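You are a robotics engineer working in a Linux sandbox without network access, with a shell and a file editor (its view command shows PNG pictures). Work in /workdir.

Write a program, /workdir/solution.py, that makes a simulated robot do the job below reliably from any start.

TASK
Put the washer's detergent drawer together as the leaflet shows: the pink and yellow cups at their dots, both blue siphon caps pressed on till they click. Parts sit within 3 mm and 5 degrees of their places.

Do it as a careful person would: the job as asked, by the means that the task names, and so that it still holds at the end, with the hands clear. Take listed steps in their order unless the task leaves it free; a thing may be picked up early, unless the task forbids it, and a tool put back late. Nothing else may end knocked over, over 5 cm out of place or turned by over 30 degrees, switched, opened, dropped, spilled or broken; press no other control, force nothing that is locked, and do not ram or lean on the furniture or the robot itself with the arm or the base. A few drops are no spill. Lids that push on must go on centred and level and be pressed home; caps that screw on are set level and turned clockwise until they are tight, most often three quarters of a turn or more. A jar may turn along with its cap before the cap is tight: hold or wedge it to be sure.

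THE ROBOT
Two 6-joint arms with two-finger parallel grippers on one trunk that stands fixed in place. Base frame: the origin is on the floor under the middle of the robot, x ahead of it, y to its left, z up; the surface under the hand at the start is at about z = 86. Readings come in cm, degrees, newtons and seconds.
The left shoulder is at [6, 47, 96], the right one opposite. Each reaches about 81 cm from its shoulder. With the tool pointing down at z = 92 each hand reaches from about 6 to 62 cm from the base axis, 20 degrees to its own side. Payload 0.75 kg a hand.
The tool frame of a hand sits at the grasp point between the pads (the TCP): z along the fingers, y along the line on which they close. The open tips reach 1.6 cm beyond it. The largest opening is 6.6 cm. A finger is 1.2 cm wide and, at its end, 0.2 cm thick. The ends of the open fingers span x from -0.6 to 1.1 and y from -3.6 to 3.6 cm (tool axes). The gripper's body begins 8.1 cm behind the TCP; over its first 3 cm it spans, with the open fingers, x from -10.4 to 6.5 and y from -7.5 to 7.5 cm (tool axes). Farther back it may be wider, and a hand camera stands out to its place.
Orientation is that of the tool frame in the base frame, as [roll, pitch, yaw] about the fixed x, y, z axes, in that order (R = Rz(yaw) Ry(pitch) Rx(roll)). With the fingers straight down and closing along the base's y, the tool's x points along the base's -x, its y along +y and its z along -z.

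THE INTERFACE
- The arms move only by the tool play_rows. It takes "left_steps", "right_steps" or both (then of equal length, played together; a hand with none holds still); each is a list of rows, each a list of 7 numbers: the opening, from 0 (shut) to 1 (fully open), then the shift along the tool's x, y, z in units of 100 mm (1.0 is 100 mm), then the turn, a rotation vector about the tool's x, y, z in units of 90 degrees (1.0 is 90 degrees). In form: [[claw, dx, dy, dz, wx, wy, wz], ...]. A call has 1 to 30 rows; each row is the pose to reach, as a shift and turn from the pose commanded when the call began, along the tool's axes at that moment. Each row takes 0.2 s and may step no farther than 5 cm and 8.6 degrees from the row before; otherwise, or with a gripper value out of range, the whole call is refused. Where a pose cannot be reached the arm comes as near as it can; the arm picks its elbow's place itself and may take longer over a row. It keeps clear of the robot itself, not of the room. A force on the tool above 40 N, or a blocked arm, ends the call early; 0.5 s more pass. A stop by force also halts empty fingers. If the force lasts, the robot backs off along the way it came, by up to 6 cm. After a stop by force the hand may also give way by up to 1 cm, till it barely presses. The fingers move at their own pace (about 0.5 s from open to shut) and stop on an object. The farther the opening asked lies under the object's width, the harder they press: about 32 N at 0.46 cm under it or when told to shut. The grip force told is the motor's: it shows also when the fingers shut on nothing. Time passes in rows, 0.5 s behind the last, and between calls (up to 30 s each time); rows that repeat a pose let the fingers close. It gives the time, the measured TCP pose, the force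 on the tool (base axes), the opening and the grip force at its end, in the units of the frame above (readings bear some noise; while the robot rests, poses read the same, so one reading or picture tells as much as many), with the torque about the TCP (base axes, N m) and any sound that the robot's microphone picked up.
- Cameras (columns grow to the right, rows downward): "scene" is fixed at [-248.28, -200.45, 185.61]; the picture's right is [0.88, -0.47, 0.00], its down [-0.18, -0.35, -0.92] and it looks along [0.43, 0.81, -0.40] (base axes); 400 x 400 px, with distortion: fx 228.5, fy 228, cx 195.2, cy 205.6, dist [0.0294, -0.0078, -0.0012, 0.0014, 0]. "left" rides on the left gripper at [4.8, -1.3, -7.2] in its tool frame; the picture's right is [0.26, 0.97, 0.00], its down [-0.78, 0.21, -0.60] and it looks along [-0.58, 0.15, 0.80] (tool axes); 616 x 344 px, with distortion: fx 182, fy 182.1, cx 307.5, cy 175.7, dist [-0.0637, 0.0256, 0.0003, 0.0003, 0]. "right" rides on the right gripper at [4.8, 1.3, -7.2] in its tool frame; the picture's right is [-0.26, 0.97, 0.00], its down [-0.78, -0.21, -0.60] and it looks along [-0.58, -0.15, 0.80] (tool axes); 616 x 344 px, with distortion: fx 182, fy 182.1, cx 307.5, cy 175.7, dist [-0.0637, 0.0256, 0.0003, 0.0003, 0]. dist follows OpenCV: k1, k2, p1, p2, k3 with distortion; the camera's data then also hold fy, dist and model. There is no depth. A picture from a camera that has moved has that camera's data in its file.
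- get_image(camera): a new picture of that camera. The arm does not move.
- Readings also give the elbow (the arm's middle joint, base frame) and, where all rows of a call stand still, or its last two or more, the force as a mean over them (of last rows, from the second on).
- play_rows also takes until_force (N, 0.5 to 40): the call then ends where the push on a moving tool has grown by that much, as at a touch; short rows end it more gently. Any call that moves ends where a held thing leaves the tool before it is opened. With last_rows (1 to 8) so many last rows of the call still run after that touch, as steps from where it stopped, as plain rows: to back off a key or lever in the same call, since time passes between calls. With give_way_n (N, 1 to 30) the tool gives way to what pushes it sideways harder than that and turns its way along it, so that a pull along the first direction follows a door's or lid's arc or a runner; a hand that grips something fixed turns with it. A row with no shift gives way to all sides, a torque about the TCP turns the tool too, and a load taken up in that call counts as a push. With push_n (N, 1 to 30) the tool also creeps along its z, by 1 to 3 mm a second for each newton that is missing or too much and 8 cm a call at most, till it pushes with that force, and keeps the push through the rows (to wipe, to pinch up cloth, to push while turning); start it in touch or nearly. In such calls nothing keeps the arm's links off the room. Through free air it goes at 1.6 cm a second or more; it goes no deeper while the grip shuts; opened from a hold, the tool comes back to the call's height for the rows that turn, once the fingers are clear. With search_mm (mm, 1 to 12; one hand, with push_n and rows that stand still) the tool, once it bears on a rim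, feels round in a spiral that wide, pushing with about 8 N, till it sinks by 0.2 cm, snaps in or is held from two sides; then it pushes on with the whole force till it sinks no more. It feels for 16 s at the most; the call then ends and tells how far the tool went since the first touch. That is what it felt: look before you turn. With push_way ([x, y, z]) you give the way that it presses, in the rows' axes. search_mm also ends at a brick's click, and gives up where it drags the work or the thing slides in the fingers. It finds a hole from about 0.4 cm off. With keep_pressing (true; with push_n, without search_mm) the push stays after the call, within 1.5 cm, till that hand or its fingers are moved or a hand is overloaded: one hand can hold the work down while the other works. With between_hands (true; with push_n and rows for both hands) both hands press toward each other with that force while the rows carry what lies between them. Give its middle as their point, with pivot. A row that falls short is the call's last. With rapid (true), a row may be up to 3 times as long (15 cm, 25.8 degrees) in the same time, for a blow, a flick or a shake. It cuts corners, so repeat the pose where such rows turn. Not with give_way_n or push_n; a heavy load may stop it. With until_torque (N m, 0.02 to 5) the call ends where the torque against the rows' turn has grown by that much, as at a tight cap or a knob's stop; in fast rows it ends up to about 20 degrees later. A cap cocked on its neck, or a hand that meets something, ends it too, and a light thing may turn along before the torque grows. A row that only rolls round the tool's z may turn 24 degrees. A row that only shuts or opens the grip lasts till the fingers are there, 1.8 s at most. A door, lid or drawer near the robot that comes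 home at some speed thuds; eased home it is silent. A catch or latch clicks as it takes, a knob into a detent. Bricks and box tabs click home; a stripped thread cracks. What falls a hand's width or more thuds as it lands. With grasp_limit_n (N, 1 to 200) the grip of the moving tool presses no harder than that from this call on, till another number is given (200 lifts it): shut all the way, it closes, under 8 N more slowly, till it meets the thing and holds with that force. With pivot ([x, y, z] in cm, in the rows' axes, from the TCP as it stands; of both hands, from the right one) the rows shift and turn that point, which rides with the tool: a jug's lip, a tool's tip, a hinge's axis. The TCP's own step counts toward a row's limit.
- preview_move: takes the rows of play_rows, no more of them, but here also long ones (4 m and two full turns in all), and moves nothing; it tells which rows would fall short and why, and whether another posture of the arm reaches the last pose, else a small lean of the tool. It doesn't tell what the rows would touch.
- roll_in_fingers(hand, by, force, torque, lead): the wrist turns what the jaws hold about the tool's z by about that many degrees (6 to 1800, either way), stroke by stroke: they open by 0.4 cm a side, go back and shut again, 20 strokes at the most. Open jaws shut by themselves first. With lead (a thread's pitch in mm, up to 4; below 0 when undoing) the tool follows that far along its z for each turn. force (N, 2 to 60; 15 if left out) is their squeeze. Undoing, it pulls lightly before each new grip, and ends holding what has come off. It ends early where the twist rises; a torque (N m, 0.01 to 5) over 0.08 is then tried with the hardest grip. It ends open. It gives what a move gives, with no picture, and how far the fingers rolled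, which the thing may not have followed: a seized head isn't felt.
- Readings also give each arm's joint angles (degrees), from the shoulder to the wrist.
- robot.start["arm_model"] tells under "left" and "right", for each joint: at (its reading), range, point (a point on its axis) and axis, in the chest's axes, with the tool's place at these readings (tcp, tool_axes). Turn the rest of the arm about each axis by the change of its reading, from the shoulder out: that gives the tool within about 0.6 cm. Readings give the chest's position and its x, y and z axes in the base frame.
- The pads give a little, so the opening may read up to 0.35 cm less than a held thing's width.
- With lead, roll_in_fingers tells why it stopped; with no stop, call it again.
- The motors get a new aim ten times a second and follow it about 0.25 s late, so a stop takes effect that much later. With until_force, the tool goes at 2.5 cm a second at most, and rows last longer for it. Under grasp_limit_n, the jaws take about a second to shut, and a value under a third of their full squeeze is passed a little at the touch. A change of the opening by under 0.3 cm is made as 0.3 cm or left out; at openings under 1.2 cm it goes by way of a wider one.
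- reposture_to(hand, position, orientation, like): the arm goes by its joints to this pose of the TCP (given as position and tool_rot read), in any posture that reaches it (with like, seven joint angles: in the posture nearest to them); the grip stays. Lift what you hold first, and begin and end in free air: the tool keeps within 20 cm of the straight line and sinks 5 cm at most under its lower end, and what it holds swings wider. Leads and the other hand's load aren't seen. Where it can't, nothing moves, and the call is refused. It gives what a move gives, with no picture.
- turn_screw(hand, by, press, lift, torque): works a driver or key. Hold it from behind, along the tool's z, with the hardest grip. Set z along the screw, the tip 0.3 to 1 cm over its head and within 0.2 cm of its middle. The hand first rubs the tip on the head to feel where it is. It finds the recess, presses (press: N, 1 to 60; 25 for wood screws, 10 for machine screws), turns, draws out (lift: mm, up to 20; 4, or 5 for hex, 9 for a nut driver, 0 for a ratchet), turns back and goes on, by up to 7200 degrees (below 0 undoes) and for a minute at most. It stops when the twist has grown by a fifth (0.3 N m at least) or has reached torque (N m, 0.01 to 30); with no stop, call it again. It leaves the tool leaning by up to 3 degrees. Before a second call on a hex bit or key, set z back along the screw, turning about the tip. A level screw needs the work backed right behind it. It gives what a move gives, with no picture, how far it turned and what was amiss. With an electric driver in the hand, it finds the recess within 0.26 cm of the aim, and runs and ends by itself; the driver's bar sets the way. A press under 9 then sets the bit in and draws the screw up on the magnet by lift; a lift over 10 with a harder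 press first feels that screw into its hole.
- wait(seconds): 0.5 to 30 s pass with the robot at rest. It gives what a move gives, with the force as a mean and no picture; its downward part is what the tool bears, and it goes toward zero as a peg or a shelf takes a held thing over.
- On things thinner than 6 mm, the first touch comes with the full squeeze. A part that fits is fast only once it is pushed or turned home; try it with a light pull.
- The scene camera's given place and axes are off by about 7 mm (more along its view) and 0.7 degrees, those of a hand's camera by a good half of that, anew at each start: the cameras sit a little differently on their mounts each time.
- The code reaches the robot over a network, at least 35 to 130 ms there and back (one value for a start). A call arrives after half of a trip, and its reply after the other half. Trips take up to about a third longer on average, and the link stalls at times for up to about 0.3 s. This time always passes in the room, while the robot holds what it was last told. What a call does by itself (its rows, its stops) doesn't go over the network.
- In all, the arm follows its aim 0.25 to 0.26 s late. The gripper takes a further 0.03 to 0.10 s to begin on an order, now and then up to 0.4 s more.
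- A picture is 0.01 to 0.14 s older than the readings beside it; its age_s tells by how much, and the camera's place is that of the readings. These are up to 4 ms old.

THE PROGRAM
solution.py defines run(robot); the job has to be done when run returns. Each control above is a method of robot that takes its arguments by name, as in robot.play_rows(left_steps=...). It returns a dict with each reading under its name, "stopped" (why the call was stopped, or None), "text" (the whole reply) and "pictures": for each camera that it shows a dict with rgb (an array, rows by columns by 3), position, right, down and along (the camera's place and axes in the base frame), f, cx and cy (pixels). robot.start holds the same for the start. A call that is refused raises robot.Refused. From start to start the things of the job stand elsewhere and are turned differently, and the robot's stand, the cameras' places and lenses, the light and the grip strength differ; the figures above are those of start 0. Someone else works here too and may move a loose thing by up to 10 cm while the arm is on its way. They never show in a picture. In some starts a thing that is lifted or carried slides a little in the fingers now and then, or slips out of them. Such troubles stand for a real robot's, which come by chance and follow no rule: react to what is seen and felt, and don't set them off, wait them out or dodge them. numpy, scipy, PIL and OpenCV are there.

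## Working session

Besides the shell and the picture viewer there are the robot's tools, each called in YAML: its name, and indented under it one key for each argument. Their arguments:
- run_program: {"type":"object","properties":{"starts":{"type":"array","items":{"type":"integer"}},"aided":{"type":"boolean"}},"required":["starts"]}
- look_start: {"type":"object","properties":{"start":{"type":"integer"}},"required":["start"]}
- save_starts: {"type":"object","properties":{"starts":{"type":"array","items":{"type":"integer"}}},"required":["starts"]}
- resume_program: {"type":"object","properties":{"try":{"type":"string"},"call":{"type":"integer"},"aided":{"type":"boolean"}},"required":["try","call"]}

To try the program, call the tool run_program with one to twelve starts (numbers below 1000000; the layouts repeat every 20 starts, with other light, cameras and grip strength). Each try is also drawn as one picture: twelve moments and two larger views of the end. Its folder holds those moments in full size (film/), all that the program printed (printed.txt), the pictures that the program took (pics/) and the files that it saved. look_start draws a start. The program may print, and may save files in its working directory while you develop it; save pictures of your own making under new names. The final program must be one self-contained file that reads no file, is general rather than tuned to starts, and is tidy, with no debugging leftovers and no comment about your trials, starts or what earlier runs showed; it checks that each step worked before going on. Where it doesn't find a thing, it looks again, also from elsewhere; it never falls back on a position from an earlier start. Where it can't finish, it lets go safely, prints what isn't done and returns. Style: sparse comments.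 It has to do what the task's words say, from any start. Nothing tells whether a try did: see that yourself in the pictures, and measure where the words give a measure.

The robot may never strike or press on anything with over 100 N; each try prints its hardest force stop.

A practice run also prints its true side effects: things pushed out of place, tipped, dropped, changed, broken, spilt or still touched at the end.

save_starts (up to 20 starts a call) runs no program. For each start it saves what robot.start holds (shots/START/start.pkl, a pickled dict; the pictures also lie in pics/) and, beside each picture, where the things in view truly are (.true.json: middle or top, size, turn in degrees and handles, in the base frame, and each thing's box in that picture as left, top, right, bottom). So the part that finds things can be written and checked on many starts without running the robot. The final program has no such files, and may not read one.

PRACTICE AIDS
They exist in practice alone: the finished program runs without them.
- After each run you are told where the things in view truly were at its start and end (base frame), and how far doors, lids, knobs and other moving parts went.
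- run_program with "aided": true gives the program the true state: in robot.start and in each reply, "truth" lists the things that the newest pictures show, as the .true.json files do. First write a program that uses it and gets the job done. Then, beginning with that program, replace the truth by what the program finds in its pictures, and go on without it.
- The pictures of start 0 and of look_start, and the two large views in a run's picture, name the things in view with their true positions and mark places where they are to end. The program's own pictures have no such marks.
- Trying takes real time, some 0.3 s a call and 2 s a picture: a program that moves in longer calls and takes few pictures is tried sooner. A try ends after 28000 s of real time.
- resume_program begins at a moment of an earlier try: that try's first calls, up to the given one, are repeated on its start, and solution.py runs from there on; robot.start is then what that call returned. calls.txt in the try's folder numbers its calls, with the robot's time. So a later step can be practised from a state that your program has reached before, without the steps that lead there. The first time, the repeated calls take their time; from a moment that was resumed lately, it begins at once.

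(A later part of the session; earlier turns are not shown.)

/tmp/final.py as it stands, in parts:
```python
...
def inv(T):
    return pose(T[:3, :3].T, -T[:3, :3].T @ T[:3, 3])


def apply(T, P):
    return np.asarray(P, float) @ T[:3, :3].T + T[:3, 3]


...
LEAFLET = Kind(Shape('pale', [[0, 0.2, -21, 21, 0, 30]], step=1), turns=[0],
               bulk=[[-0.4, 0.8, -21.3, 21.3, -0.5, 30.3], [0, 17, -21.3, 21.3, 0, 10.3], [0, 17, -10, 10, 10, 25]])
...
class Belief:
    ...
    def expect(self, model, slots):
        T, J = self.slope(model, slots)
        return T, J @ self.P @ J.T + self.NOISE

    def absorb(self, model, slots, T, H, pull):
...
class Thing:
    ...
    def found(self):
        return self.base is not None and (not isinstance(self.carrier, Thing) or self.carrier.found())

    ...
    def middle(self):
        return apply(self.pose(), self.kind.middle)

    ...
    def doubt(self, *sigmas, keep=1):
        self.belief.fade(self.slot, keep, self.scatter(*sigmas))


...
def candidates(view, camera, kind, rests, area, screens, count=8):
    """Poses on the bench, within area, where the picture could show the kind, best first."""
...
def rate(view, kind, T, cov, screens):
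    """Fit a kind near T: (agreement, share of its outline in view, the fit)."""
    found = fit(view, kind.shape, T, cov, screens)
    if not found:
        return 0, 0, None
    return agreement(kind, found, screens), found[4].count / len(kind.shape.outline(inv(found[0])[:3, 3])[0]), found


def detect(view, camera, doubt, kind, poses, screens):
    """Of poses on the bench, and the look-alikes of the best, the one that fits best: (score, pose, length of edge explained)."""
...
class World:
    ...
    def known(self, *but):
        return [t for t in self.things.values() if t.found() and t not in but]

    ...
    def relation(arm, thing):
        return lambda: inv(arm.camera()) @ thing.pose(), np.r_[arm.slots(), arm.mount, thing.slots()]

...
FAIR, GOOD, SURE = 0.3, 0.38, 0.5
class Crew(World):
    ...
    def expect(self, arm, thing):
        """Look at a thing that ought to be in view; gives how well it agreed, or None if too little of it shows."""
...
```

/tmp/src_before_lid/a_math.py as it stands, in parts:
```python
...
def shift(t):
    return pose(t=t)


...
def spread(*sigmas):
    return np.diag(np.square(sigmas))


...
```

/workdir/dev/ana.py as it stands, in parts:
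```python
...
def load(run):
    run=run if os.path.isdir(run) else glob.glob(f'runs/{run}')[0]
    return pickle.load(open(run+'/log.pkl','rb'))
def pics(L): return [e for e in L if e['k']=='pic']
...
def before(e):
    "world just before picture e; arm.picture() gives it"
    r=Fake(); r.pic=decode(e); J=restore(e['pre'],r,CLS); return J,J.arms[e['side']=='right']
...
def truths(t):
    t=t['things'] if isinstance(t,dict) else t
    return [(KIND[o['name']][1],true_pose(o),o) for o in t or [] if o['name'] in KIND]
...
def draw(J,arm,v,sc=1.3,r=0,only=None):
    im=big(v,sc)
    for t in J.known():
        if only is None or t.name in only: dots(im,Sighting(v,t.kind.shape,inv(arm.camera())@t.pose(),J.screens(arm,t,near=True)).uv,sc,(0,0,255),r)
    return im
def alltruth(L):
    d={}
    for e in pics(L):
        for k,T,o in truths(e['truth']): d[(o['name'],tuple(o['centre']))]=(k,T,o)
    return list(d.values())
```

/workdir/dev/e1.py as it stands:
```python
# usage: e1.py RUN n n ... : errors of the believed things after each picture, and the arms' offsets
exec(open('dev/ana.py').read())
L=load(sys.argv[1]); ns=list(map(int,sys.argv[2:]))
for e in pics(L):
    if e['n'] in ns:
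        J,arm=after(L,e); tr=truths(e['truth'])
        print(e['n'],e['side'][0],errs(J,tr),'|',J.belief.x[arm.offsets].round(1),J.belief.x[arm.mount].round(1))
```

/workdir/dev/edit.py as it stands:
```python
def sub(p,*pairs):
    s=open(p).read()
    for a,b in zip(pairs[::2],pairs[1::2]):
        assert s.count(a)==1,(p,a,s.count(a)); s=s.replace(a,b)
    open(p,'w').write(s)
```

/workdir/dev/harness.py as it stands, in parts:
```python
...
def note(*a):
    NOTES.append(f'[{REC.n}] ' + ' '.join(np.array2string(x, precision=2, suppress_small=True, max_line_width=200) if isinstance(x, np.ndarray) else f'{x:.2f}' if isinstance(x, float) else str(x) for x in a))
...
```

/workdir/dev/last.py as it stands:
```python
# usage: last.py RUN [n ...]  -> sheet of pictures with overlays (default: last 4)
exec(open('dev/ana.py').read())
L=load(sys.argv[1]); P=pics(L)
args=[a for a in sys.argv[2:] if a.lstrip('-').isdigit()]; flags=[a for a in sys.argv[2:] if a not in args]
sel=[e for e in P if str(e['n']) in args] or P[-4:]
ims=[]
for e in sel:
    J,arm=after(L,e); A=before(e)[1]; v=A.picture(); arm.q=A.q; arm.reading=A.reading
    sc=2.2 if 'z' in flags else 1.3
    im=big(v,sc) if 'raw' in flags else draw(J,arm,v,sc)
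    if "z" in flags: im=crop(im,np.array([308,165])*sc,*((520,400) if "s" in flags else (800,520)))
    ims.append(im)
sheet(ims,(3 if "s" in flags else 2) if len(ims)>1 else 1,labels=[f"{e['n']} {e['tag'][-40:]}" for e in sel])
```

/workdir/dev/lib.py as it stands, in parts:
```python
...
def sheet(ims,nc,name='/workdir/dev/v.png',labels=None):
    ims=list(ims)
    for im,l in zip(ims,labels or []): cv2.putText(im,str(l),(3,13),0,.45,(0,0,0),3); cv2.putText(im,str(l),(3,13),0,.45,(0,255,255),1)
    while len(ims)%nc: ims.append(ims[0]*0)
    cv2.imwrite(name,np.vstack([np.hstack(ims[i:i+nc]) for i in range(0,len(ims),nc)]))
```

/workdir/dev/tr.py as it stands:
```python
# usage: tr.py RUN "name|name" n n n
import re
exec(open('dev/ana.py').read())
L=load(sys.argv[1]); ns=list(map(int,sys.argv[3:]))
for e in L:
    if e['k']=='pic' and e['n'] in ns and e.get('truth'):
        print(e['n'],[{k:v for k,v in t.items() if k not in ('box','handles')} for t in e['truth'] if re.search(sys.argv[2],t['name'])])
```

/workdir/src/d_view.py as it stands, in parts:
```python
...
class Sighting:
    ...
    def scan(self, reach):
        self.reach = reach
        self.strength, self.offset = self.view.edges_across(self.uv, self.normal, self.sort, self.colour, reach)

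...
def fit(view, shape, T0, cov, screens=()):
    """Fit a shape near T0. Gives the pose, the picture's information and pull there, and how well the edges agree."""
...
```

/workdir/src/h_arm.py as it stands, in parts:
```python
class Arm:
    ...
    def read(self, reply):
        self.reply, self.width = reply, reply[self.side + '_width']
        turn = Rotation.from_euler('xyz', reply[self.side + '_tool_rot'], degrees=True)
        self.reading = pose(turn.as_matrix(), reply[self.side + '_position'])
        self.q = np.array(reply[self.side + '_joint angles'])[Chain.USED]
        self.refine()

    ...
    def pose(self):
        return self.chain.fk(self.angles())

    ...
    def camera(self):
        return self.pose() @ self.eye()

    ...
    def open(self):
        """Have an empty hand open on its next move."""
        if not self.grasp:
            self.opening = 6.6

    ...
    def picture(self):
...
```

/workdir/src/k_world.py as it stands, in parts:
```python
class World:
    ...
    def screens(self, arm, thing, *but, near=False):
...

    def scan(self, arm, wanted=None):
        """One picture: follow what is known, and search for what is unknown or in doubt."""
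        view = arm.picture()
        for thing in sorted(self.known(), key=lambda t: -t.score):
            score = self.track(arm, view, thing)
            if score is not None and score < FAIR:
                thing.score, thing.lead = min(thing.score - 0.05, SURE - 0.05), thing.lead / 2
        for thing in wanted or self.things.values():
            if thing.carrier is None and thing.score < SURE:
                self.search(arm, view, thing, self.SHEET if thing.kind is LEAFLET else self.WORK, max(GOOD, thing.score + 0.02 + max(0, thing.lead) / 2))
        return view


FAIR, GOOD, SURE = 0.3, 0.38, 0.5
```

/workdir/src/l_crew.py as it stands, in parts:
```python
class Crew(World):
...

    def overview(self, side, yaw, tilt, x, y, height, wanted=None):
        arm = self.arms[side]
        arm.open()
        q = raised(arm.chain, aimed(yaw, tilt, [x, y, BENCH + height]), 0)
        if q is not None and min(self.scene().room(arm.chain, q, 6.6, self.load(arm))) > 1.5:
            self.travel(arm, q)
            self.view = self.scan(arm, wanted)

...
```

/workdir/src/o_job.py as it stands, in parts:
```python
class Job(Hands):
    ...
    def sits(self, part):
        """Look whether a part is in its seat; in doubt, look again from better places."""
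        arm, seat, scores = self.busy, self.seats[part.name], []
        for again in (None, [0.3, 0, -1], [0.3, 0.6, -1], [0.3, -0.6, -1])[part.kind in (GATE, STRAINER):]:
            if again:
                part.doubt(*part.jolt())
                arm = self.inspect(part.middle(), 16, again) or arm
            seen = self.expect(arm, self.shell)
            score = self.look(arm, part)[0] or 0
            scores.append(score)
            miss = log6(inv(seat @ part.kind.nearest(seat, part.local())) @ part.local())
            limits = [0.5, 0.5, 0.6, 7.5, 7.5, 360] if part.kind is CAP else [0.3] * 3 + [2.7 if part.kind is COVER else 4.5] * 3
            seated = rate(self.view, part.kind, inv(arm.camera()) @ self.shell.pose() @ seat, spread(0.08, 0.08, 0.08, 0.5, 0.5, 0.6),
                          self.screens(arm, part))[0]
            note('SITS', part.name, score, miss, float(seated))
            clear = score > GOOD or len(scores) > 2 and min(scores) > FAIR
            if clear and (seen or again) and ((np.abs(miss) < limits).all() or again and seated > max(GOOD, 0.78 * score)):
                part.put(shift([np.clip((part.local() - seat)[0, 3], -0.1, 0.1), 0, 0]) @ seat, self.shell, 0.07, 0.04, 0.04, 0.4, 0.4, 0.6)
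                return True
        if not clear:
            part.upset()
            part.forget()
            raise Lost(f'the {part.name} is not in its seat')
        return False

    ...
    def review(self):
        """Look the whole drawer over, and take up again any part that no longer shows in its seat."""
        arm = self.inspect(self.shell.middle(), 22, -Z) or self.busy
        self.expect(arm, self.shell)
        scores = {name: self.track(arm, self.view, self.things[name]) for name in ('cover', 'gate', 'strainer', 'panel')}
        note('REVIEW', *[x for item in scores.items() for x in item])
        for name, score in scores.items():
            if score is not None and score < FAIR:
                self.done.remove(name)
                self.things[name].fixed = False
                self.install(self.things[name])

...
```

View /workdir/dev/v.png

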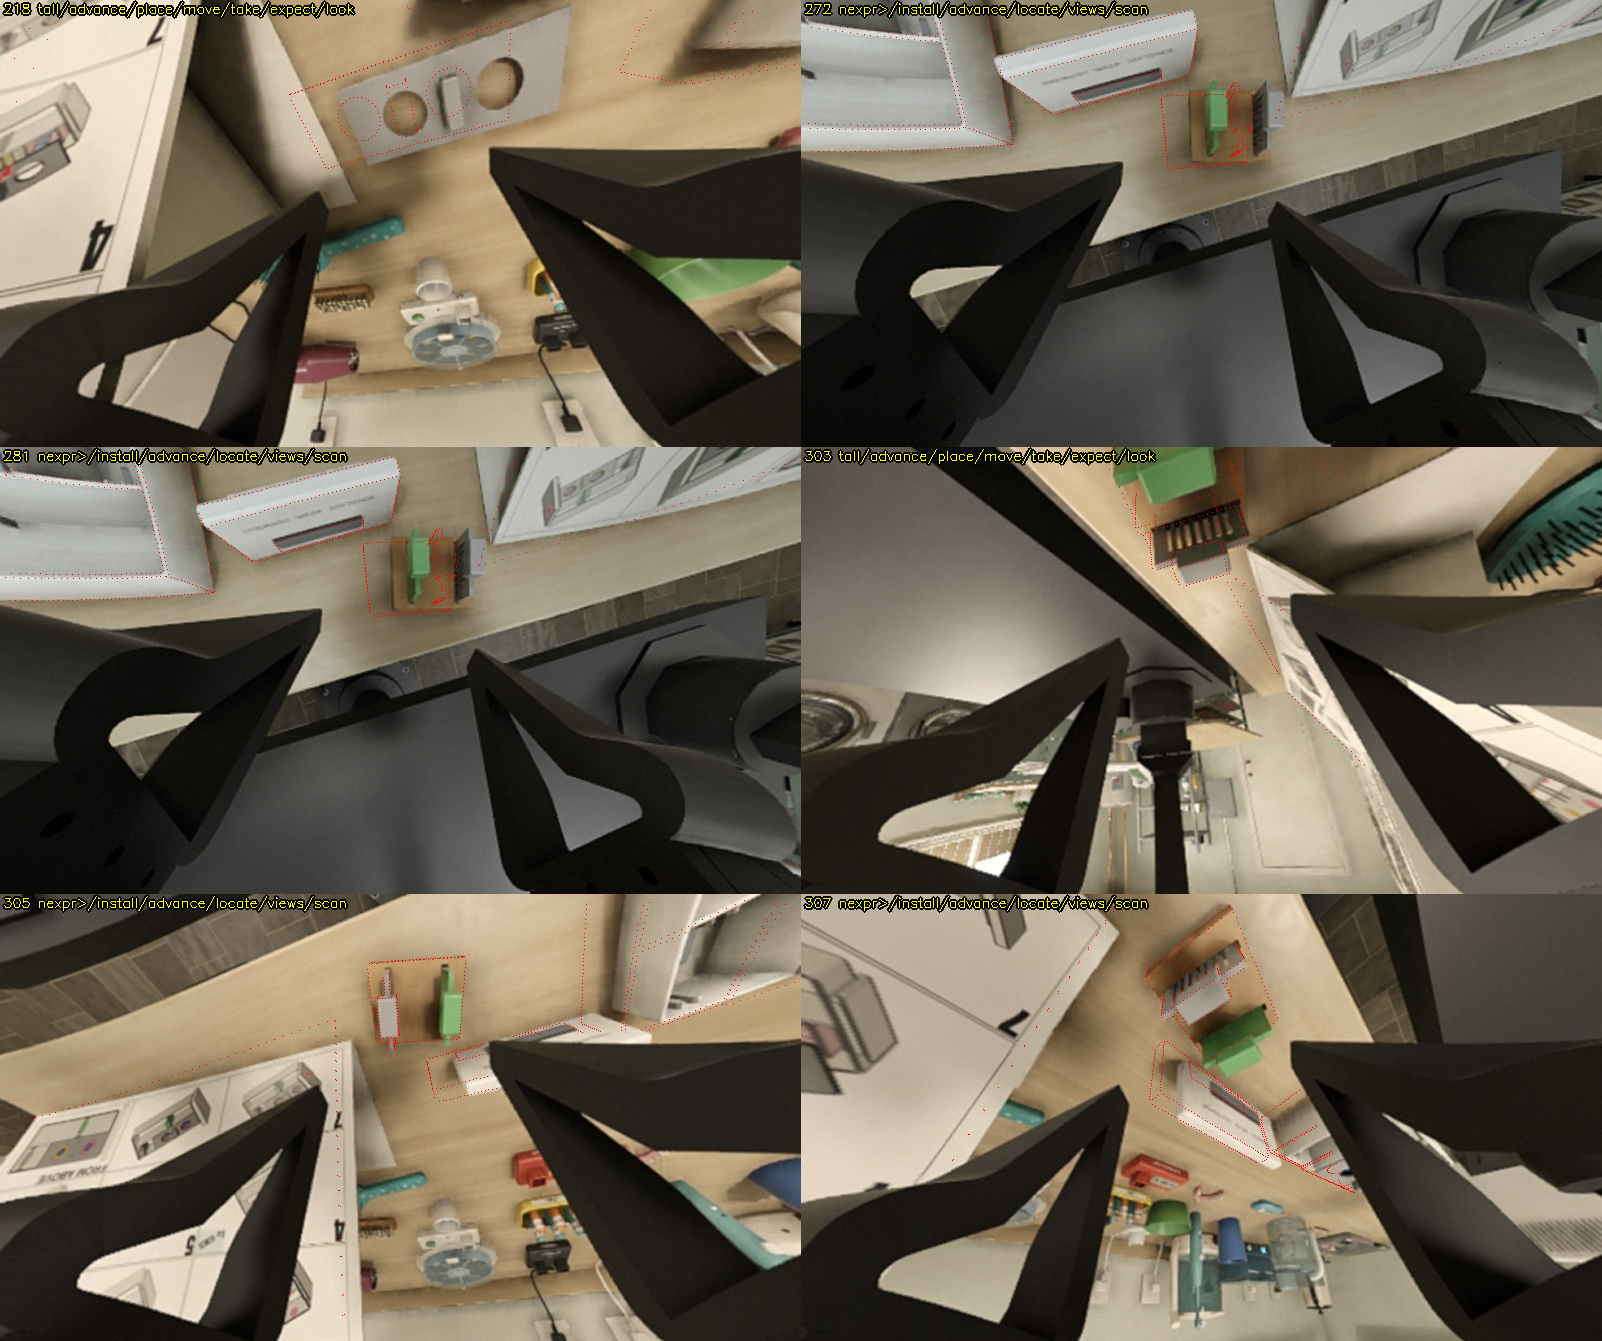

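```bash
cd /workdir && export OMP_NUM_THREADS=1 && cat > dev/e2.py <<'E'
# usage: e2.py RUN n : replay one scan picture, printing each track and search
exec(open('dev/ana.py').read())
L=load(sys.argv[1]); e=[e for e in pics(L) if e['n']==int(sys.argv[2])][0]
J,arm=before(e); tr=truths(e['truth'])
t0,s0=J.track,J.search
def track(arm,view,thing,jolt=None):
    a=inv(arm.camera())@thing.pose(); sd=np.sqrt(np.diag(J.belief.expect(*J.relation(arm,thing))[1]))[:3]; s=t0(arm,view,thing,jolt); b=inv(arm.camera())@thing.pose()
    print('track',thing.name,s and round(s,2),'sd',sd.round(1),'moved',(arm.camera()[:3,:3]@(b-a)[:3,3]).round(1),J.belief.x[arm.offsets].round(1)); return s
def search(arm,view,thing,area,beat):
    a=thing.pose() if thing.found() else None; s=s0(arm,view,thing,area,beat)
    print('search',thing.name,round(beat,2),round(s,2),None if a is None or not thing.found() else (thing.pose()-a)[:3,3].round(1)); return s
J.track,J.search=track,search
v=J.scan(arm); sheet([draw(J,arm,v,2.2)],1)
E
python dev/e2.py 034_start103 15
```

```text
track cap 1 0.01 sd [2.1 2.  2.1] moved [0. 0. 0.] [0. 0. 0. 0. 0. 0.]
track cap 2 0.22 sd [1.8 2.1 1.9] moved [0. 0. 0.] [0. 0. 0. 0. 0. 0.]
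track leaflet None sd [3.5 1.9 4. ] moved [0. 0. 0.] [0. 0. 0. 0. 0. 0.]
track cover 0.17 sd [2.2 2.6 2.8] moved [0. 0. 0.] [0. 0. 0. 0. 0. 0.]
track block 0.34 sd [2.1 2.5 2.6] moved [0. 0. 0.] [0. 0. 0. 0. 0. 0.]
track panel 0.38 sd [2.4 2.  2.4] moved [3.5 1.3 1.1] [ 0.7  0.5  0.1  2.3  0.7 -1.6]
track strainer 0.09 sd [0.2 0.3 0.5] moved [0. 0. 0.] [ 0.7  0.5  0.1  2.3  0.7 -1.6]
track gate 0.06 sd [0.2 0.3 0.5] moved [0. 0. 0.] [ 0.7  0.5  0.1  2.3  0.7 -1.6]
track shell 0.29 sd [0.2 0.4 0.5] moved [0. 0. 0.] [ 0.7  0.5  0.1  2.3  0.7 -1.6]
search pink 0.38 0.61 None
search yellow 0.38 0.63 None
search cap 1 0.48 0.86 [-0.1 -3.4 -0. ]
search cap 2 0.48 0.85 [1.1 0.4 0. ]
search gate 0.48 0 [0. 0. 0.]
search strainer 0.48 0 [0. 0. 0.]
search shell 0.55 0.6 [ 0.1 -3.1  0. ]
search cover 0.48 0.6 [ 0.4 -3.5  0. ]
```

View /workdir/dev/v.png

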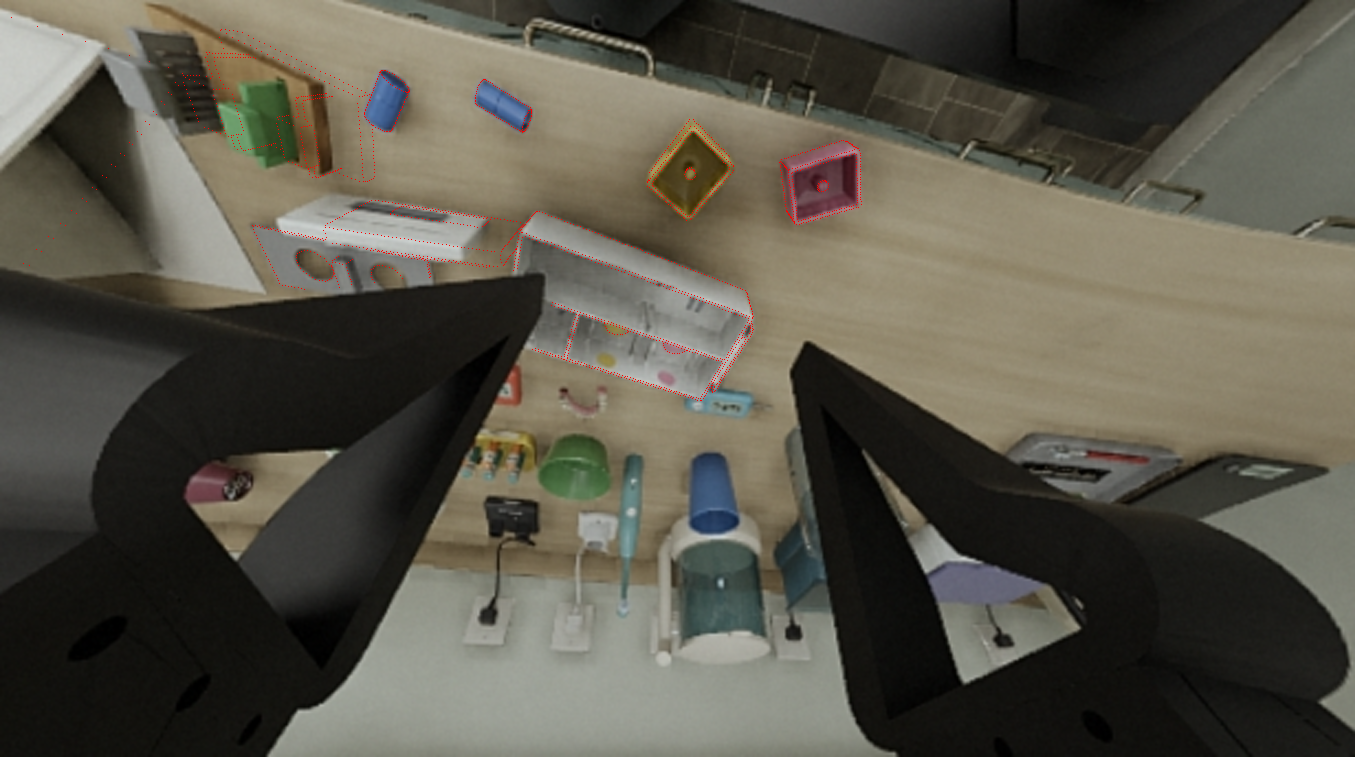

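```bash
cd /workdir && export OMP_NUM_THREADS=1 && cat dev/harness.py | sed -n 1,200p | grep -n "def \|'k'" | cut -c1-160; cat > dev/sv.py <<'E'
# usage: sv.py cut : store the survey part of the logs;  sv.py [v] [names] : replay the surveys' scans with the present code
exec(open('dev/ana.py').read())
if sys.argv[1:]==['cut']:
    os.makedirs('dev/sv',exist_ok=True)
    for d in sorted(glob.glob('runs/03[3-9]_*')+glob.glob('runs/02[579]_*')+glob.glob('runs/04*')):
        f='dev/sv/'+d[5:]+'.pkl'
        if os.path.exists(f) or not os.path.exists(d+'/log.pkl'): continue
        P=[e for e in pics(load(d)) if 'survey' in e['tag'] or e['n']<24 and 'overview' in e['tag']][:7]
        if len(P)>=6: pickle.dump(P,open(f,'wb'))
    sys.exit()
import time
for f in sorted(glob.glob('dev/sv/*.pkl')):
    names=[a for a in sys.argv[1:] if a not in('v','old')]
    if names and not any(re.search(a,f) for a in names): continue
    P=pickle.load(open(f,'rb')); e0=[e for e in P if e['side']=='left'][0]; J,_=before(e0); t0=time.time()
    for e in P[P.index(e0):][:3]:
        K,A=before(e); arm=J.arms[0]; arm.q,arm.reading,arm.width,arm.travelled,arm.robot=A.q,A.reading,A.width,A.travelled,A.robot
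        J.scan(arm)
    tr=alltruth(P); a,b,n=[],[],[]
    for t in J.known():
        c=[apply(T,k.middle) for k,T,_ in tr if k is t.kind]
        if c and t.kind is not LEAFLET: a.append(t.middle()[:2]); b.append(min(c,key=lambda p:np.linalg.norm(p-t.middle()))[:2]); n.append(t.name)
    a,b=np.array(a)@[1,1j],np.array(b)@[1,1j]; M=np.c_[b,np.ones(len(b))]; r=np.abs(a-M@np.linalg.lstsq(M,a,rcond=None)[0])
    print(f[7:-4],len(n),'res %.2f %s'%(r.max(),n[r.argmax()]),'abs %.1f'%np.abs(a-b).mean(),'low',*[f'{t.name} {t.score:.2f}' for t in J.things.values() if t.score<SURE],'%ds'%(time.time()-t0),flush=True)
E
sed -i '2i import re' dev/sv.py; timeout 500 python dev/sv.py cut; ls dev/sv | wc -l
```

```text
7:    def __init__(self, robot):
9:    def __getattr__(self, name):
10:        def call(**kw):
23:def caller():
26:def snap():
35:def oldgrasp(d,n,k):
38:def restore(blob, robot, cls):
53:def note(*a):
55:def mark(name): LOG.append(dict(k='mark', n=REC.n, name=name, state=snap())); note('MARK', name)
57:def wrapped(self, arm, *things, **kw):
63:def develop(robot, cls, body, blob=None):
52
```

```bash
cd /workdir && export OMP_NUM_THREADS=1 && (timeout 570 python dev/sv.py '/02' > dev/svA.txt 2>&1 &  timeout 570 python dev/sv.py '/03' > dev/svB.txt 2>&1; wait); cat dev/svA.txt dev/svB.txt > dev/sv_old.txt; sed 's/_start/_/; s/\b0\././g' dev/sv_old.txt | cut -c1-110
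```

```text
025_53 10 res .11 cover abs 1.3 low 1s
025_54 10 res .08 block abs .9 low 1s
025_55 10 res .16 cap 2 abs .4 low 1s
025_56 10 res .10 cover abs .5 low 1s
025_57 10 res .10 cover abs .6 low 1s
025_58 10 res .25 shell abs .8 low strainer .45 shell .45 9s
025_63 10 res 2.28 block abs 2.7 low gate .40 block .40 strainer .40 leaflet .40 13s
025_67 10 res .09 yellow abs .3 low 1s
027_59 10 res .12 block abs .3 low 1s
027_60 10 res .15 cover abs .4 low 1s
027_61 10 res .11 yellow abs .4 low 1s
027_62 10 res .29 shell abs .7 low shell .46 9s
027_64 10 res .17 cover abs .6 low 2s
Traceback (most recent call last):
  File "/workdir/dev/sv.py", line 19, in <module>
    J.scan(arm)
    ~~~~~~^^^^^
  File "/workdir/src/k_world.py", line 147, in scan
    score = self.track(arm, view, thing)
  File "/workdir/src/k_world.py", line 62, in track
    note('TWIN', thing.name)
    ~~~~^^^^^^^^^^^^^^^^^^^^
  File "harness", line 54, in note
NameError: name 'REC' is not defined
033_86 10 res .17 cover abs .3 low pink .43 5s
Traceback (most recent call last):
  File "/workdir/dev/sv.py", line 19, in <module>
    J.scan(arm)
    ~~~~~~^^^^^
  File "/workdir/src/k_world.py", line 147, in scan
    score = self.track(arm, view, thing)
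  File "/workdir/src/k_world.py", line 62, in track
    note('TWIN', thing.name)
    ~~~~^^^^^^^^^^^^^^^^^^^^
  File "harness", line 54, in note
NameError: name 'REC' is not defined
```

```bash
cd /workdir && export OMP_NUM_THREADS=1 && python - <<'E'
exec(open('dev/edit.py').read())
sub('src/k_world.py','''    def scan(self, arm, wanted=None):
        """One picture: follow what is known, and search for what is unknown or in doubt."""
        view = arm.picture()
''','''    def link(self, arm, view):
        """Tie an arm to the things that only the other one has seen, by the sighting that makes the most of them fit."""
        camera, belief, options = arm.camera(), self.belief, []
        before = belief.x, belief.P
        loose = [t for t in self.known() if not t.carrier and np.trace(belief.expect(*self.relation(arm, t))[1][:3, :3]) > 4]
        for thing in loose:
            kind, (x, y, _) = thing.kind, thing.middle()
            poses = candidates(view, camera, kind, kind.rests[:kind.usual], (x - 7, x + 7, y - 7, y + 7), (), 4)
            score, T, _ = detect(view, camera, 3, kind, poses, ())
            if score > GOOD:
                seen = inv(camera) @ shift(apply(T, kind.middle) - thing.middle()) @ thing.pose()
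                belief.absorb(*self.relation(arm, thing), seen, spread(2, 2, 2, 0, 0, 0), np.zeros(6))
                rates = [rate(view, t.kind, *belief.expect(*self.relation(arm, t)), self.screens(arm, t, near=True)) for t in loose]
                options.append((sum(max(0, score - FAIR) * shown for score, shown, _ in rates), belief.x, belief.P))
                note('LINK', thing.name, float(score), float(options[-1][0]))
                belief.x, belief.P = before
        if options:
            _, belief.x, belief.P = max(options, key=first)

    def scan(self, arm, wanted=None):
        """One picture: follow what is known, and search for what is unknown or in doubt."""
        view = arm.picture()
        self.link(arm, view)
''')
E
grep -n "def spread" -A3 src/a_math.py; sed -i 's/^import time$/import time\nnote=lambda *a: "v" in sys.argv and print(*a)/' dev/sv.py; python dev/sv.py v 025_start63 034_start103 027_start65
```

```text
69:def spread(*sigmas):
70-    return np.diag(np.square(sigmas))
71-
72-
LINK cap 1 0.8450502778669571 2.3874368149775895
LINK cap 2 0.8557066518109945 2.3698185525016804
LINK gate 0.6384349367994251 2.4110801149186756
LINK block 0.5340788230049294 2.353947915585319
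LINK strainer 0.412288279027806 2.2189282230582306
LINK shell 0.598682906597767 2.038604436231398
LINK panel 0.5510315712857744 2.4122178742107465
LINK cover 0.5661807907781803 2.3793922953877957
TWIN block
025_start63 10 res 0.13 cover abs 1.5 low 7s
LINK pink 0.5922354333254887 2.3306985013382633
LINK yellow 0.606036470232393 2.504604422743593
LINK cap 1 0.8874680304834857 2.513433898796311
LINK cap 2 0.8448367843036646 2.5362634671240185
LINK gate 0.5023733076907948 2.6823694148072708
LINK block 0.6429674474992199 0.975368528214607
LINK strainer 0.44570335620751034 2.6488374331402946
LINK shell 0.5625196959974859 2.2952147156747613
LINK panel 0.5701733729596152 2.6867511744396078
LINK cover 0.6362229741117537 1.6490314014248935
TWIN block
TWIN pink
027_start65 10 res 0.35 shell abs 1.5 low shell 0.48 18s
LINK cap 1 0.8560453827926725 2.4484545012120598
LINK cap 2 0.8515493721468346 2.3887246574329972
LINK gate 0.6270778433337368 2.4308009041080223
LINK block 0.5554001346766791 2.368836208138811
LINK shell 0.6179349044778002 2.1730175771091127
LINK panel 0.5949343893028107 2.4382268564568568
LINK cover 0.6264969689064364 2.3766011449976157
034_start103 10 res 0.18 cover abs 1.7 low 7s
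```

```bash
cd /workdir && export OMP_NUM_THREADS=1 && (timeout 570 python dev/sv.py '/02' > dev/svA.txt 2>&1 &  timeout 570 python dev/sv.py '/03' > dev/svB.txt 2>&1; wait); cat dev/svA.txt dev/svB.txt | sed 's/_start/_/; s/\b0\././g; s/ 10 res//; s/ low [0-9]*s//' | cut -c1-70 | paste - - 
```

```text
025_53 .11 cover abs 1.3	025_54 .08 block abs .9
025_55 .16 cap 2 abs .4	025_56 .10 cover abs .5
025_57 .10 cover abs .6	025_58 .26 shell abs .8trainer .45 shell .45 15s
025_63 .13 cover abs 1.5	025_67 .09 yellow abs .3
027_59 .12 block abs .3	027_60 .15 cover abs .4
027_61 .10 yellow abs .4	027_62 .28 shell abs .7hell .46 14s
027_64 .15 cover abs .5	027_65 .39 shell abs 1.6hell .48 17s
027_66 .34 shell abs .2hell .49 15s	027_68 .14 cover abs 1.2
027_69 .18 cover abs 1.0 low gate .49 strainer .44 6s	027_70 .10 shell abs .6hell .46 16s
027_71 .16 cover abs 1.1	027_72 .12 gate abs .8
029_77 .12 cover abs .8	029_78 .12 cover abs .8
029_79 .15 cover abs .4	029_80 .17 cover abs .8 low pink .47 9s
029_81 .13 cover abs .7hell .49 16s	029_82 .16 shell abs .5hell .48 13s
029_83 .12 cover abs 1.3	029_84 .17 cover abs .6
029_85 .93 shell abs 1.0 low pink .45 shell .50 19s	029_95 .16 cap 1 abs .7
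033_86 .17 cover abs .3 low pink .43 11s	033_87 .14 yellow abs .6 low pink .48 9s
033_88 .10 shell abs .9	033_89 .26 shell abs .9hell .49 15s
033_90 .08 gate abs .3	033_91 .16 cover abs 1.0hell .48 16s
033_92 .16 cover abs .7	033_93 .09 shell abs .9
033_94 .12 cover abs .6	033_96 .26 shell abs .2hell .48 17s
034_100 .19 pink abs .9 low pink .49 9s	034_101 .10 shell abs .5 low pink .43 gate .45 strainer .40 9s
034_102 .13 shell abs .8trainer .45 shell .46 13s	034_103 .18 cover abs 1.8
034_104 .16 cover abs .4	034_105 .11 cover abs .8 low leaflet .40 7s
034_106 .17 pink abs .6	034_107 .12 yellow abs .6
034_108 .14 cover abs .9	034_97 .11 cover abs .6
034_98 .17 cover abs .8trainer .45 7s	034_99 .21 cover abs .7hell .49 15s
```

```bash
cd /workdir && export OMP_NUM_THREADS=1; for a in "101 cap 96 102" "102 cap 96 103" "105 cap 80 87" "98 cap 112 119" "106 cup.cover 252 259" "108 bleach 44 51"; do set -- $a; echo "== $1"; python dev/tr.py 034_start$1 "$2" $(seq $3 $4) | sed "s/'size': \[[^]]*\], //g; s/, 'foot_top_z': \[[^]]*\]//g; s/'name': '[^']*', //g; s/'centre': //g; s/'//g" | sed -n '1p;$p' | cut -c1-160; done; grep -v '] J ' runs/034_start105/notes.txt | awk -F'[][]' '$2>=392' | sed 's/  */ /g; s/\b0\././g' | cut -c1-130 | grep -v ANCHOR | head -60
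```

```text
== 101
97 [{[26.4, 14.9, 86.9], yaw: -122.0, tilt: 90}, {[29.6, 8.3, 86.9], yaw: -67.0, tilt: 90}]
102 [{[26.4, 14.9, 86.9], yaw: -122.0, tilt: 90}, {[37.2, 8.3, 86.9], yaw: -63.0, tilt: 89}]
== 102
99 [{[35.5, 1.9, 86.9], yaw: -120.0, tilt: 90}, {[40.2, 6.3, 87.8], yaw: -152.0, tilt: 0}]
103 [{[35.5, 1.9, 86.9], yaw: -120.0, tilt: 90}, {[39.1, -2.8, 87.9], yaw: -121.0, tilt: 0}]
== 105
82 []
87 [{[32.4, 6.6, 86.9], yaw: -144.0, tilt: 90}, {[25.1, 6.4, 86.9], yaw: -106.0, tilt: 90}]
== 98
115 [{[50.5, 22.3, 89.0], yaw: -2.0, tilt: 0}, {[34.4, 5.6, 86.9], yaw: 173.0, tilt: 90}]
119 [{[50.5, 22.3, 89.0], yaw: -2.0, tilt: 0}, {[40.6, 2.3, 86.9], yaw: 73.0, tilt: 90}]
== 106
252 [{[51.0, -14.7, 87.2], yaw: -89.0, tilt: 0}]
259 [{[52.8, -9.7, 87.2], yaw: -89.0, tilt: 0}]
== 108
45 [{[30.8, 11.1, 87.7], yaw: -93.0, tilt: 0}]
51 [{[31.1, 19.5, 87.7], yaw: -90.0, tilt: 0}]
[392] look ['passed', 'go'] shell .56 [ .01 -.02 -.05 -.08 -.17 .28] panel .43 [ . -.01 -.01 .05 .03 .02]
[392] GO panel [4.1 .9 . ] miss [-.04 .25 .1 ] [.74 .34 .01] F -.20
[394] look ['passed', 'go'] shell .50 [ .12 .09 .02 .08 -.16 .49] panel .46 [ .01 .02 -.02 .15 -.03 .01]
[394] GO panel [2 0 0] miss [-.32 .2 -.22] [.26 .3 .05] F .40
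[396] look ['passed', 'go'] shell .48 [ .14 .05 -.02 .08 -.09 .52] panel .43 [ . -. -. .01 . .01]
[396] GO panel [0 0 0] miss [-.47 .11 -.09] [ .14 .39 -.09] F 1.60
[398] MARK next panel
[399] look ['sits', 'expect'] shell .54 [-.05 -.07 .02 -.04 .01 -.08]
[400] look ['advance', 'sits'] panel .40 [ .27 -.11 -.4 -.94 -1.17 -.91]
[400] SITS panel .40 [ .29 -.07 -.29 -.77 -1.22 -.96] .30
[403] look ['review', 'expect'] shell .67 [-.1 -.19 -.12 -.35 .19 -.23]
[403] REVIEW cover .70 gate .49 strainer .46 panel .26
[403] MARK next panel
[404] look ['sits', 'expect'] shell .67 [-. .04 -.02 -.01 .01 .02]
[405] look ['advance', 'sits'] panel .50 [ .07 .01 1.02 -1.33 -4.85 .81]
[405] SITS panel .50 [ .17 -.04 1.04 -1.33 -4.85 .79] .26
[407] look ['sits', 'expect'] shell .53 [-.11 .14 .04 .26 .09 -.02]
[408] look ['advance', 'sits'] panel .66 [-1.23 .17 -.18 5.45 4.67 -1.16]
[408] SITS panel .66 [-1.06 .09 .76 4.11 -.17 -.18] .37
[410] look ['sits', 'expect'] shell .57 [ .07 .04 .01 -.02 -.09 -.13]
[411] look ['advance', 'sits'] panel .59 [-.41 -.48 -.85 -4.43 3.22 .7 ]
[411] SITS panel .59 [-1.46 -.33 -.1 -.26 3.02 .58] .21
[413] look ['sits', 'expect'] shell .62 [-.11 .14 .04 .3 .11 .08]
[414] look ['advance', 'sits'] panel .29 [ .03 .03 .01 .02 . -.03]
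[414] SITS panel .29 [-1.46 -.32 -.1 -.28 3.01 .58] .15
[414] TROUBLE the panel is not in its seat
[414] MARK next panel
[416] OPTIONS panel [ .73 73.9 ] [ .31 37.8 ] [ .38 41.59] [ .41 46.16] [ .3 24.07] [ .52 51.76]
[416] LOCATE panel 0 .73
[416] PLAN panel panel .18 left 0 1.40 None
[418] look ['take', 'expect'] panel .68 [-.2 -.24 .31 -3.03 1.54 -.03]
[420] look ['take', 'expect'] panel .59 [-.07 .04 .04 .11 .53 -.06]
[422] look ['move', 'take'] panel .58 [-.02 .08 .04 .19 .27 -.08]
[422] grip miss [ .11 .04 .03 .42 .1 -.09]
[423] width 1.36 1.40 24.80
[425] look ['place', 'move'] panel .59 [ . -.05 -.01 -.51 .2 -.14]
[427] look ['fit_in', 'expect'] shell .55 [ .12 -.06 -. -.17 -.12 .05]
[428] look ['move', 'fit_in'] shell .56 [-.07 -.07 -.06 -.19 .13 .04] panel .57 [ . -. -. .01 .02 -.05]
[428] MARK above panel
[430] look ['insert', 'go'] shell .63 [-.01 .01 .05 -.03 -.02 .02] panel .59 [-. . -. .02 .04 -.01]
[430] GO panel [ 5.99 -1. 1. ] miss [-. -.04 -.04] [-.1 -.09 .09] F -.50
[432] look ['passed', 'go'] shell .62 [ .02 .03 -.01 -.02 -.06 -.04] panel .61 [ . -. . .01 . -.02]
[432] GO panel [ 5 -1 1] miss [.04 .11 .04] [.1 .26 .15] F -.50
[434] look ['passed', 'go'] shell .58 [-.05 .03 .03 .02 -.06 -.05] panel .57 [ .01 -.01 .01 -.09 -.05 -.02]
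[434] GO panel [4.1 .9 . ] miss [ .09 -.06 -.06] [-.33 .38 -.02] F -1.70
[436] look ['passed', 'go'] shell .60 [ .1 .06 .02 .01 -.05 -.01] panel .60 [-.01 . -.01 .08 .04 -.07]
[436] GO panel [2 0 0] miss [-.04 .02 -.14] [-.23 .2 -.1 ] F .20
[438] look ['passed', 'go'] shell .55 [-.02 .04 .01 .21 -.04 .04] panel .63 [-.01 .01 -. .11 .05 . ]
[438] GO panel [0 0 0] miss [-.02 .02 . ] [-.32 .29 -.08] F -.20
[440] MARK next panel
[441] look ['sits', 'expect'] shell .59 [ .08 .02 -.03 -.03 -.09 .04]
[442] look ['advance', 'sits'] panel .61 [-.04 -. -.22 .69 -.75 -.28]
[442] SITS panel .61 [ .02 .07 -.11 .8 -.86 -.27] .59
[444] real 1453.38 cpu 225.55 sim 790.20
```

```bash
cd /workdir && export OMP_NUM_THREADS=1 && for d in runs/03[34]_*; do echo ${d#runs/} $(grep -h "REVIEW" $d/notes.txt | cut -d' ' -f3-) "|" $(grep -h "SITS panel" $d/notes.txt | awk '{print $4 "/" $NF}') "|" $(grep -h "SITS cover" $d/notes.txt | awk '{print $4 "/" $NF}') "|" $(grep -h "SITS gate" $d/notes.txt | awk '{print $4 "/" $NF}' | head -3) "|" $(grep -h "SITS strainer" $d/notes.txt | awk '{print $4 "/" $NF}' | head -3); done | sed 's/\b0\././g; s/_start/_/'; grep -v '] J ' runs/034_start105/notes.txt | awk -F'[][]' '$2>=368 && $2<392' | sed 's/  */ /g; s/\b0\././g' | cut -c1-130 | grep -v ANCHOR | head -30; python dev/tr.py 034_start105 "panel|shell" 386 388 390 392 394 396 400 405 | sed "s/'size': \[[^]]*\], //g; s/, 'foot_top_z': \[[^]]*\]//g; s/'name': '[^']*', //g; s/'centre': //g; s/'//g"; python dev/last.py 034_start105 388 390 392 394 396 400 z s
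```

```text
033_86 cover .58 gate .57 strainer .56 panel .44 | .56/.52 | .43/.42 | .54/.47 | .52/.50
033_87 cover .58 gate .65 strainer .54 panel None | .59/.58 | .56/.55 | .77/.74 | .49/.50
033_88 cover .61 gate .58 strainer .53 panel .57 | .60/.56 | .58/.58 | .58/.50 | .56/.48
033_89 cover .52 gate .52 strainer .46 panel .50 | .63/.45 .61/.60 | .49/.49 | .53/.47 | .44/.40
033_90 cover .60 gate .42 strainer .54 panel .67 | .66/.63 | .57/.56 | .44/.33 | .58/.53
033_91 | | .58/.60 | .76/.77 | .29/.16 .27/.20 .33/.23
033_92 | | | |
033_93 cover .49 gate .57 strainer .52 panel .61 | .52/.49 | .59/.58 | .61/.49 | .60/.50
033_94 cover .64 gate .68 strainer .52 panel .55 | .69/.56 .70/.68 | .60/.60 | .62/.50 | .62/.61
033_96 cover .65 gate .58 strainer .49 panel .61 | .44/.45 | .47/.46 | .51/.44 | .55/.49
034_100 cover .61 gate .71 strainer .51 panel .56 | .59/.46 .61/.60 | .54/.55 | .71/.64 | .58/.57
034_101 cover .52 gate .07 strainer .40 panel .58 | .61/.55 | .58/.58 | .67/.61 .65/.64 | .47/.52
034_102 cover .67 gate .38 strainer .56 panel .51 | .66/.61 | .47/.47 | .78/.75 | .58/.51
034_103 cover .66 gate .13 strainer .48 panel .59 | .52/.49 | .63/.61 | .76/.74 .81/.76 | .62/.56
034_104 cover .67 gate .60 strainer .55 panel .66 | .71/.53 .73/.72 | .69/.69 | .49/.46 | .56/.50
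034_105 cover .70 gate .49 strainer .46 panel .26 | .40/.30 .50/.26 .66/.37 .59/.21 .29/.15 .61/.59 | .68/.64 | .82/.80 | .62/.57
034_106 cover .58 gate .59 strainer .52 panel .43 | .74/.61 .66/.63 | .68/.68 | .79/.73 | .59/.55
034_107 cover .66 gate .55 strainer .56 panel None | .67/.65 | .56/.53 | .81/.78 | .52/.53
034_108 cover .68 gate .52 strainer .59 panel .59 | .60/.50 | .56/.54 | .57/.47 | .57/.51
034_97 cover .68 gate .47 strainer .42 panel .57 | .50/.49 | .54/.53 .54/.53 | .56/.51 | .56/.50
034_98 cover .59 gate .26 strainer None panel .54 | .63/.60 | .57/.55 | .72/.68 .73/.69 | .56/.56
034_99 cover .58 gate .15 strainer .50 panel .61 | .45/.41 .44/.43 | .49/.48 | .78/.71 .51/.48 | .53/.53
[369] look ['take', 'expect'] panel .54 [ .03 .02 .26 -.16 -.48 -.17]
[371] look ['move', 'take'] panel .45 [ .02 .09 . .04 -.22 -.12]
[371] grip miss [-.38 .03 -.33 .11 -.24 -.7 ]
[373] look ['move', 'take'] panel .46 [-.05 .05 .01 -.02 -.02 -.04]
[373] grip miss [-.21 .04 -.12 .02 -.22 .12]
[375] look ['move', 'take'] panel .44 [-.01 .06 .01 -.09 -.03 -.03]
[375] grip miss [ .04 .1 .16 -.16 .11 .24]
[376] width 1.36 1.40 25.30
[378] look ['place', 'move'] panel .36 [-.03 -.03 -.05 -.46 -.27 .29]
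[381] look ['fit_in', 'expect'] shell .61 [ .11 .18 .16 -.03 -.39 .7 ]
[382] look ['move', 'fit_in'] shell .61 [ .03 -. . . .01 -. ] panel .35 [-.01 .13 . .97 .08 -.1 ]
[382] MARK above panel
[384] look ['insert', 'go'] shell .60 [-.18 .06 .06 .18 .06 -.09] panel .45 [ .63 .4 -.26 -.69 -4.77 .21]
[384] GO panel [ 5.99 -1. 1. ] miss [ .81 .47 -.18] [-.88 -4.84 -.13] F -1.20
[386] look ['insert', 'go'] shell .60 [-.21 -.01 -. .06 .1 -.09] panel .36 [ .03 -. -.06 .07 -.05 .04]
[386] GO panel [ 5.99 -1. 1. ] miss [.53 .23 .34] [ .75 -.73 .11] F -2.30
[388] look ['insert', 'go'] shell .60 [-.14 .01 -.05 .02 .02 -.02] panel .38 [ .01 -.01 -.02 .04 -.03 .01]
[388] GO panel [ 5.99 -1. 1. ] miss [.09 .06 .13] [ .14 -.22 .01] F -.90
[390] look ['passed', 'go'] shell .59 [-.13 .01 -.07 -.04 .06 . ] panel .41 [ .01 .02 -.04 .23 -.03 .02]
[390] GO panel [ 5 -1 1] miss [-.05 . -.18] [.36 .08 .22] F .30
386 [{[41.1, 12.2, 88.6], yaw: -88.0, tilt: 0}, {[40.0, 24.0, 96.2], yaw: -88.0, tilt: 8}]
388 [{[41.1, 12.2, 88.6], yaw: -88.0, tilt: 0}, {[39.9, 24.4, 96.0], yaw: -88.0, tilt: 8}]
390 [{[41.1, 12.2, 88.6], yaw: -88.0, tilt: 0}, {[39.8, 24.5, 94.7], yaw: -88.0, tilt: 8}]
392 [{[41.1, 12.2, 88.6], yaw: -88.0, tilt: 0}, {[40.7, 24.4, 94.1], yaw: -88.0, tilt: 6}]
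394 [{[41.1, 11.8, 88.6], yaw: -88.0, tilt: 0}, {[40.4, 24.3, 91.6], yaw: -88.0, tilt: 6}]
396 [{[41.2, 11.5, 88.6], yaw: -87.0, tilt: 0}, {[40.3, 24.2, 89.7], yaw: -87.0, tilt: 6}]
400 [{[41.2, 11.5, 88.6], yaw: -87.0, tilt: 0}, {[40.2, 24.4, 89.5], yaw: -87.0, tilt: 0}]
405 [{[41.2, 11.5, 88.6], yaw: -87.0, tilt: 0}, {[40.2, 24.4, 89.5], yaw: -87.0, tilt: 0}]
```

View /workdir/dev/v.png

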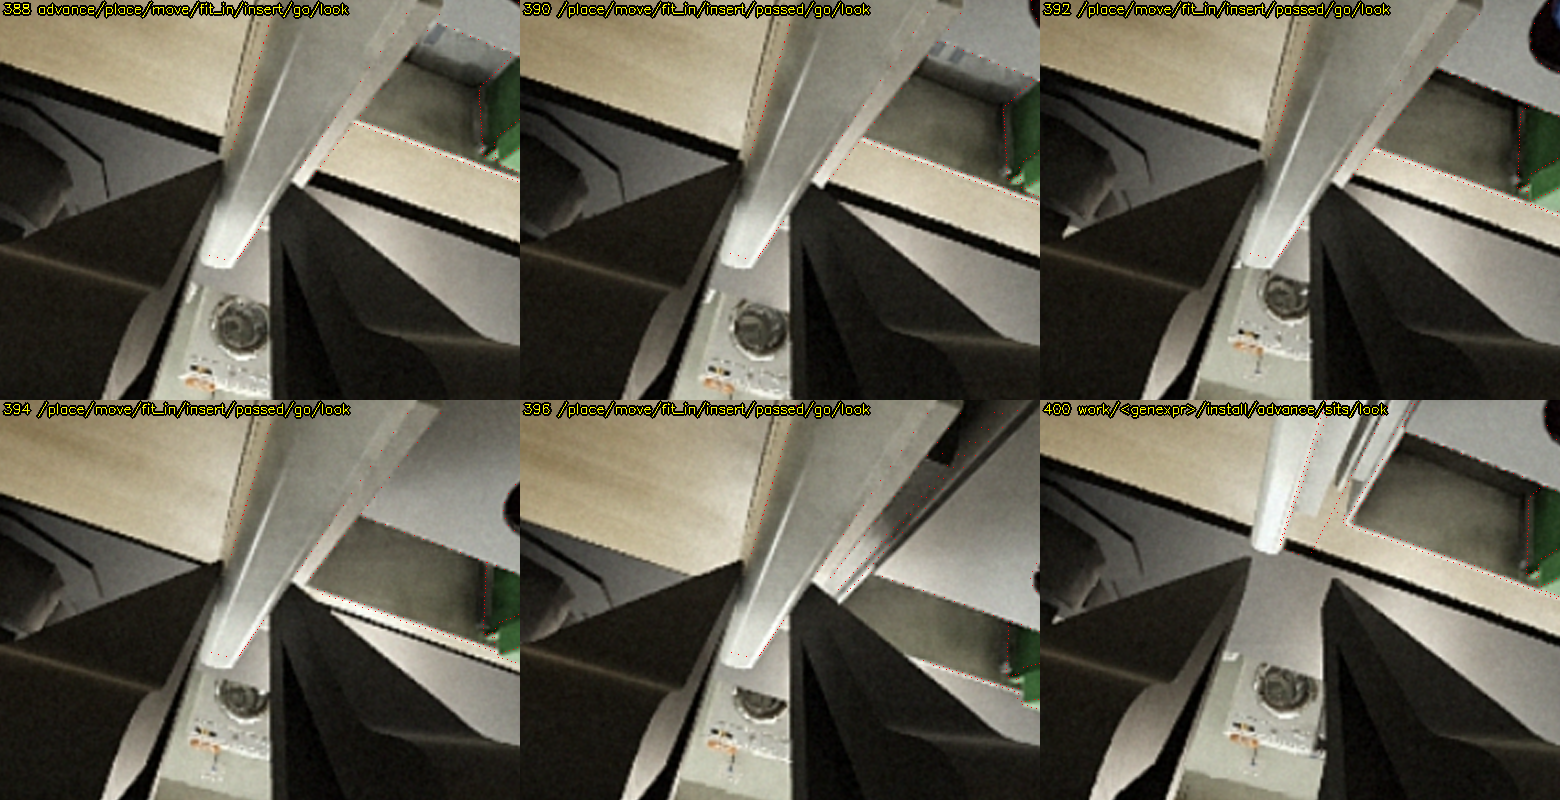

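```bash
cd /workdir && export OMP_NUM_THREADS=1 && python - <<'E'
exec(open('dev/edit.py').read())
sub('src/o_job.py','clear = score > GOOD or len(scores) > 2 and min(scores) > FAIR','clear = score > (GOOD if again else SURE) or len(scores) > 2 and min(scores) > FAIR')
sub('src/o_job.py','if score is not None and score < FAIR:\n                self.done.remove','if score is not None and score < GOOD:\n                self.done.remove')
E
dev/build.sh dev/harness.py dev/x3.py; wc -l solution.py
```

```text
2074 solution.py
```

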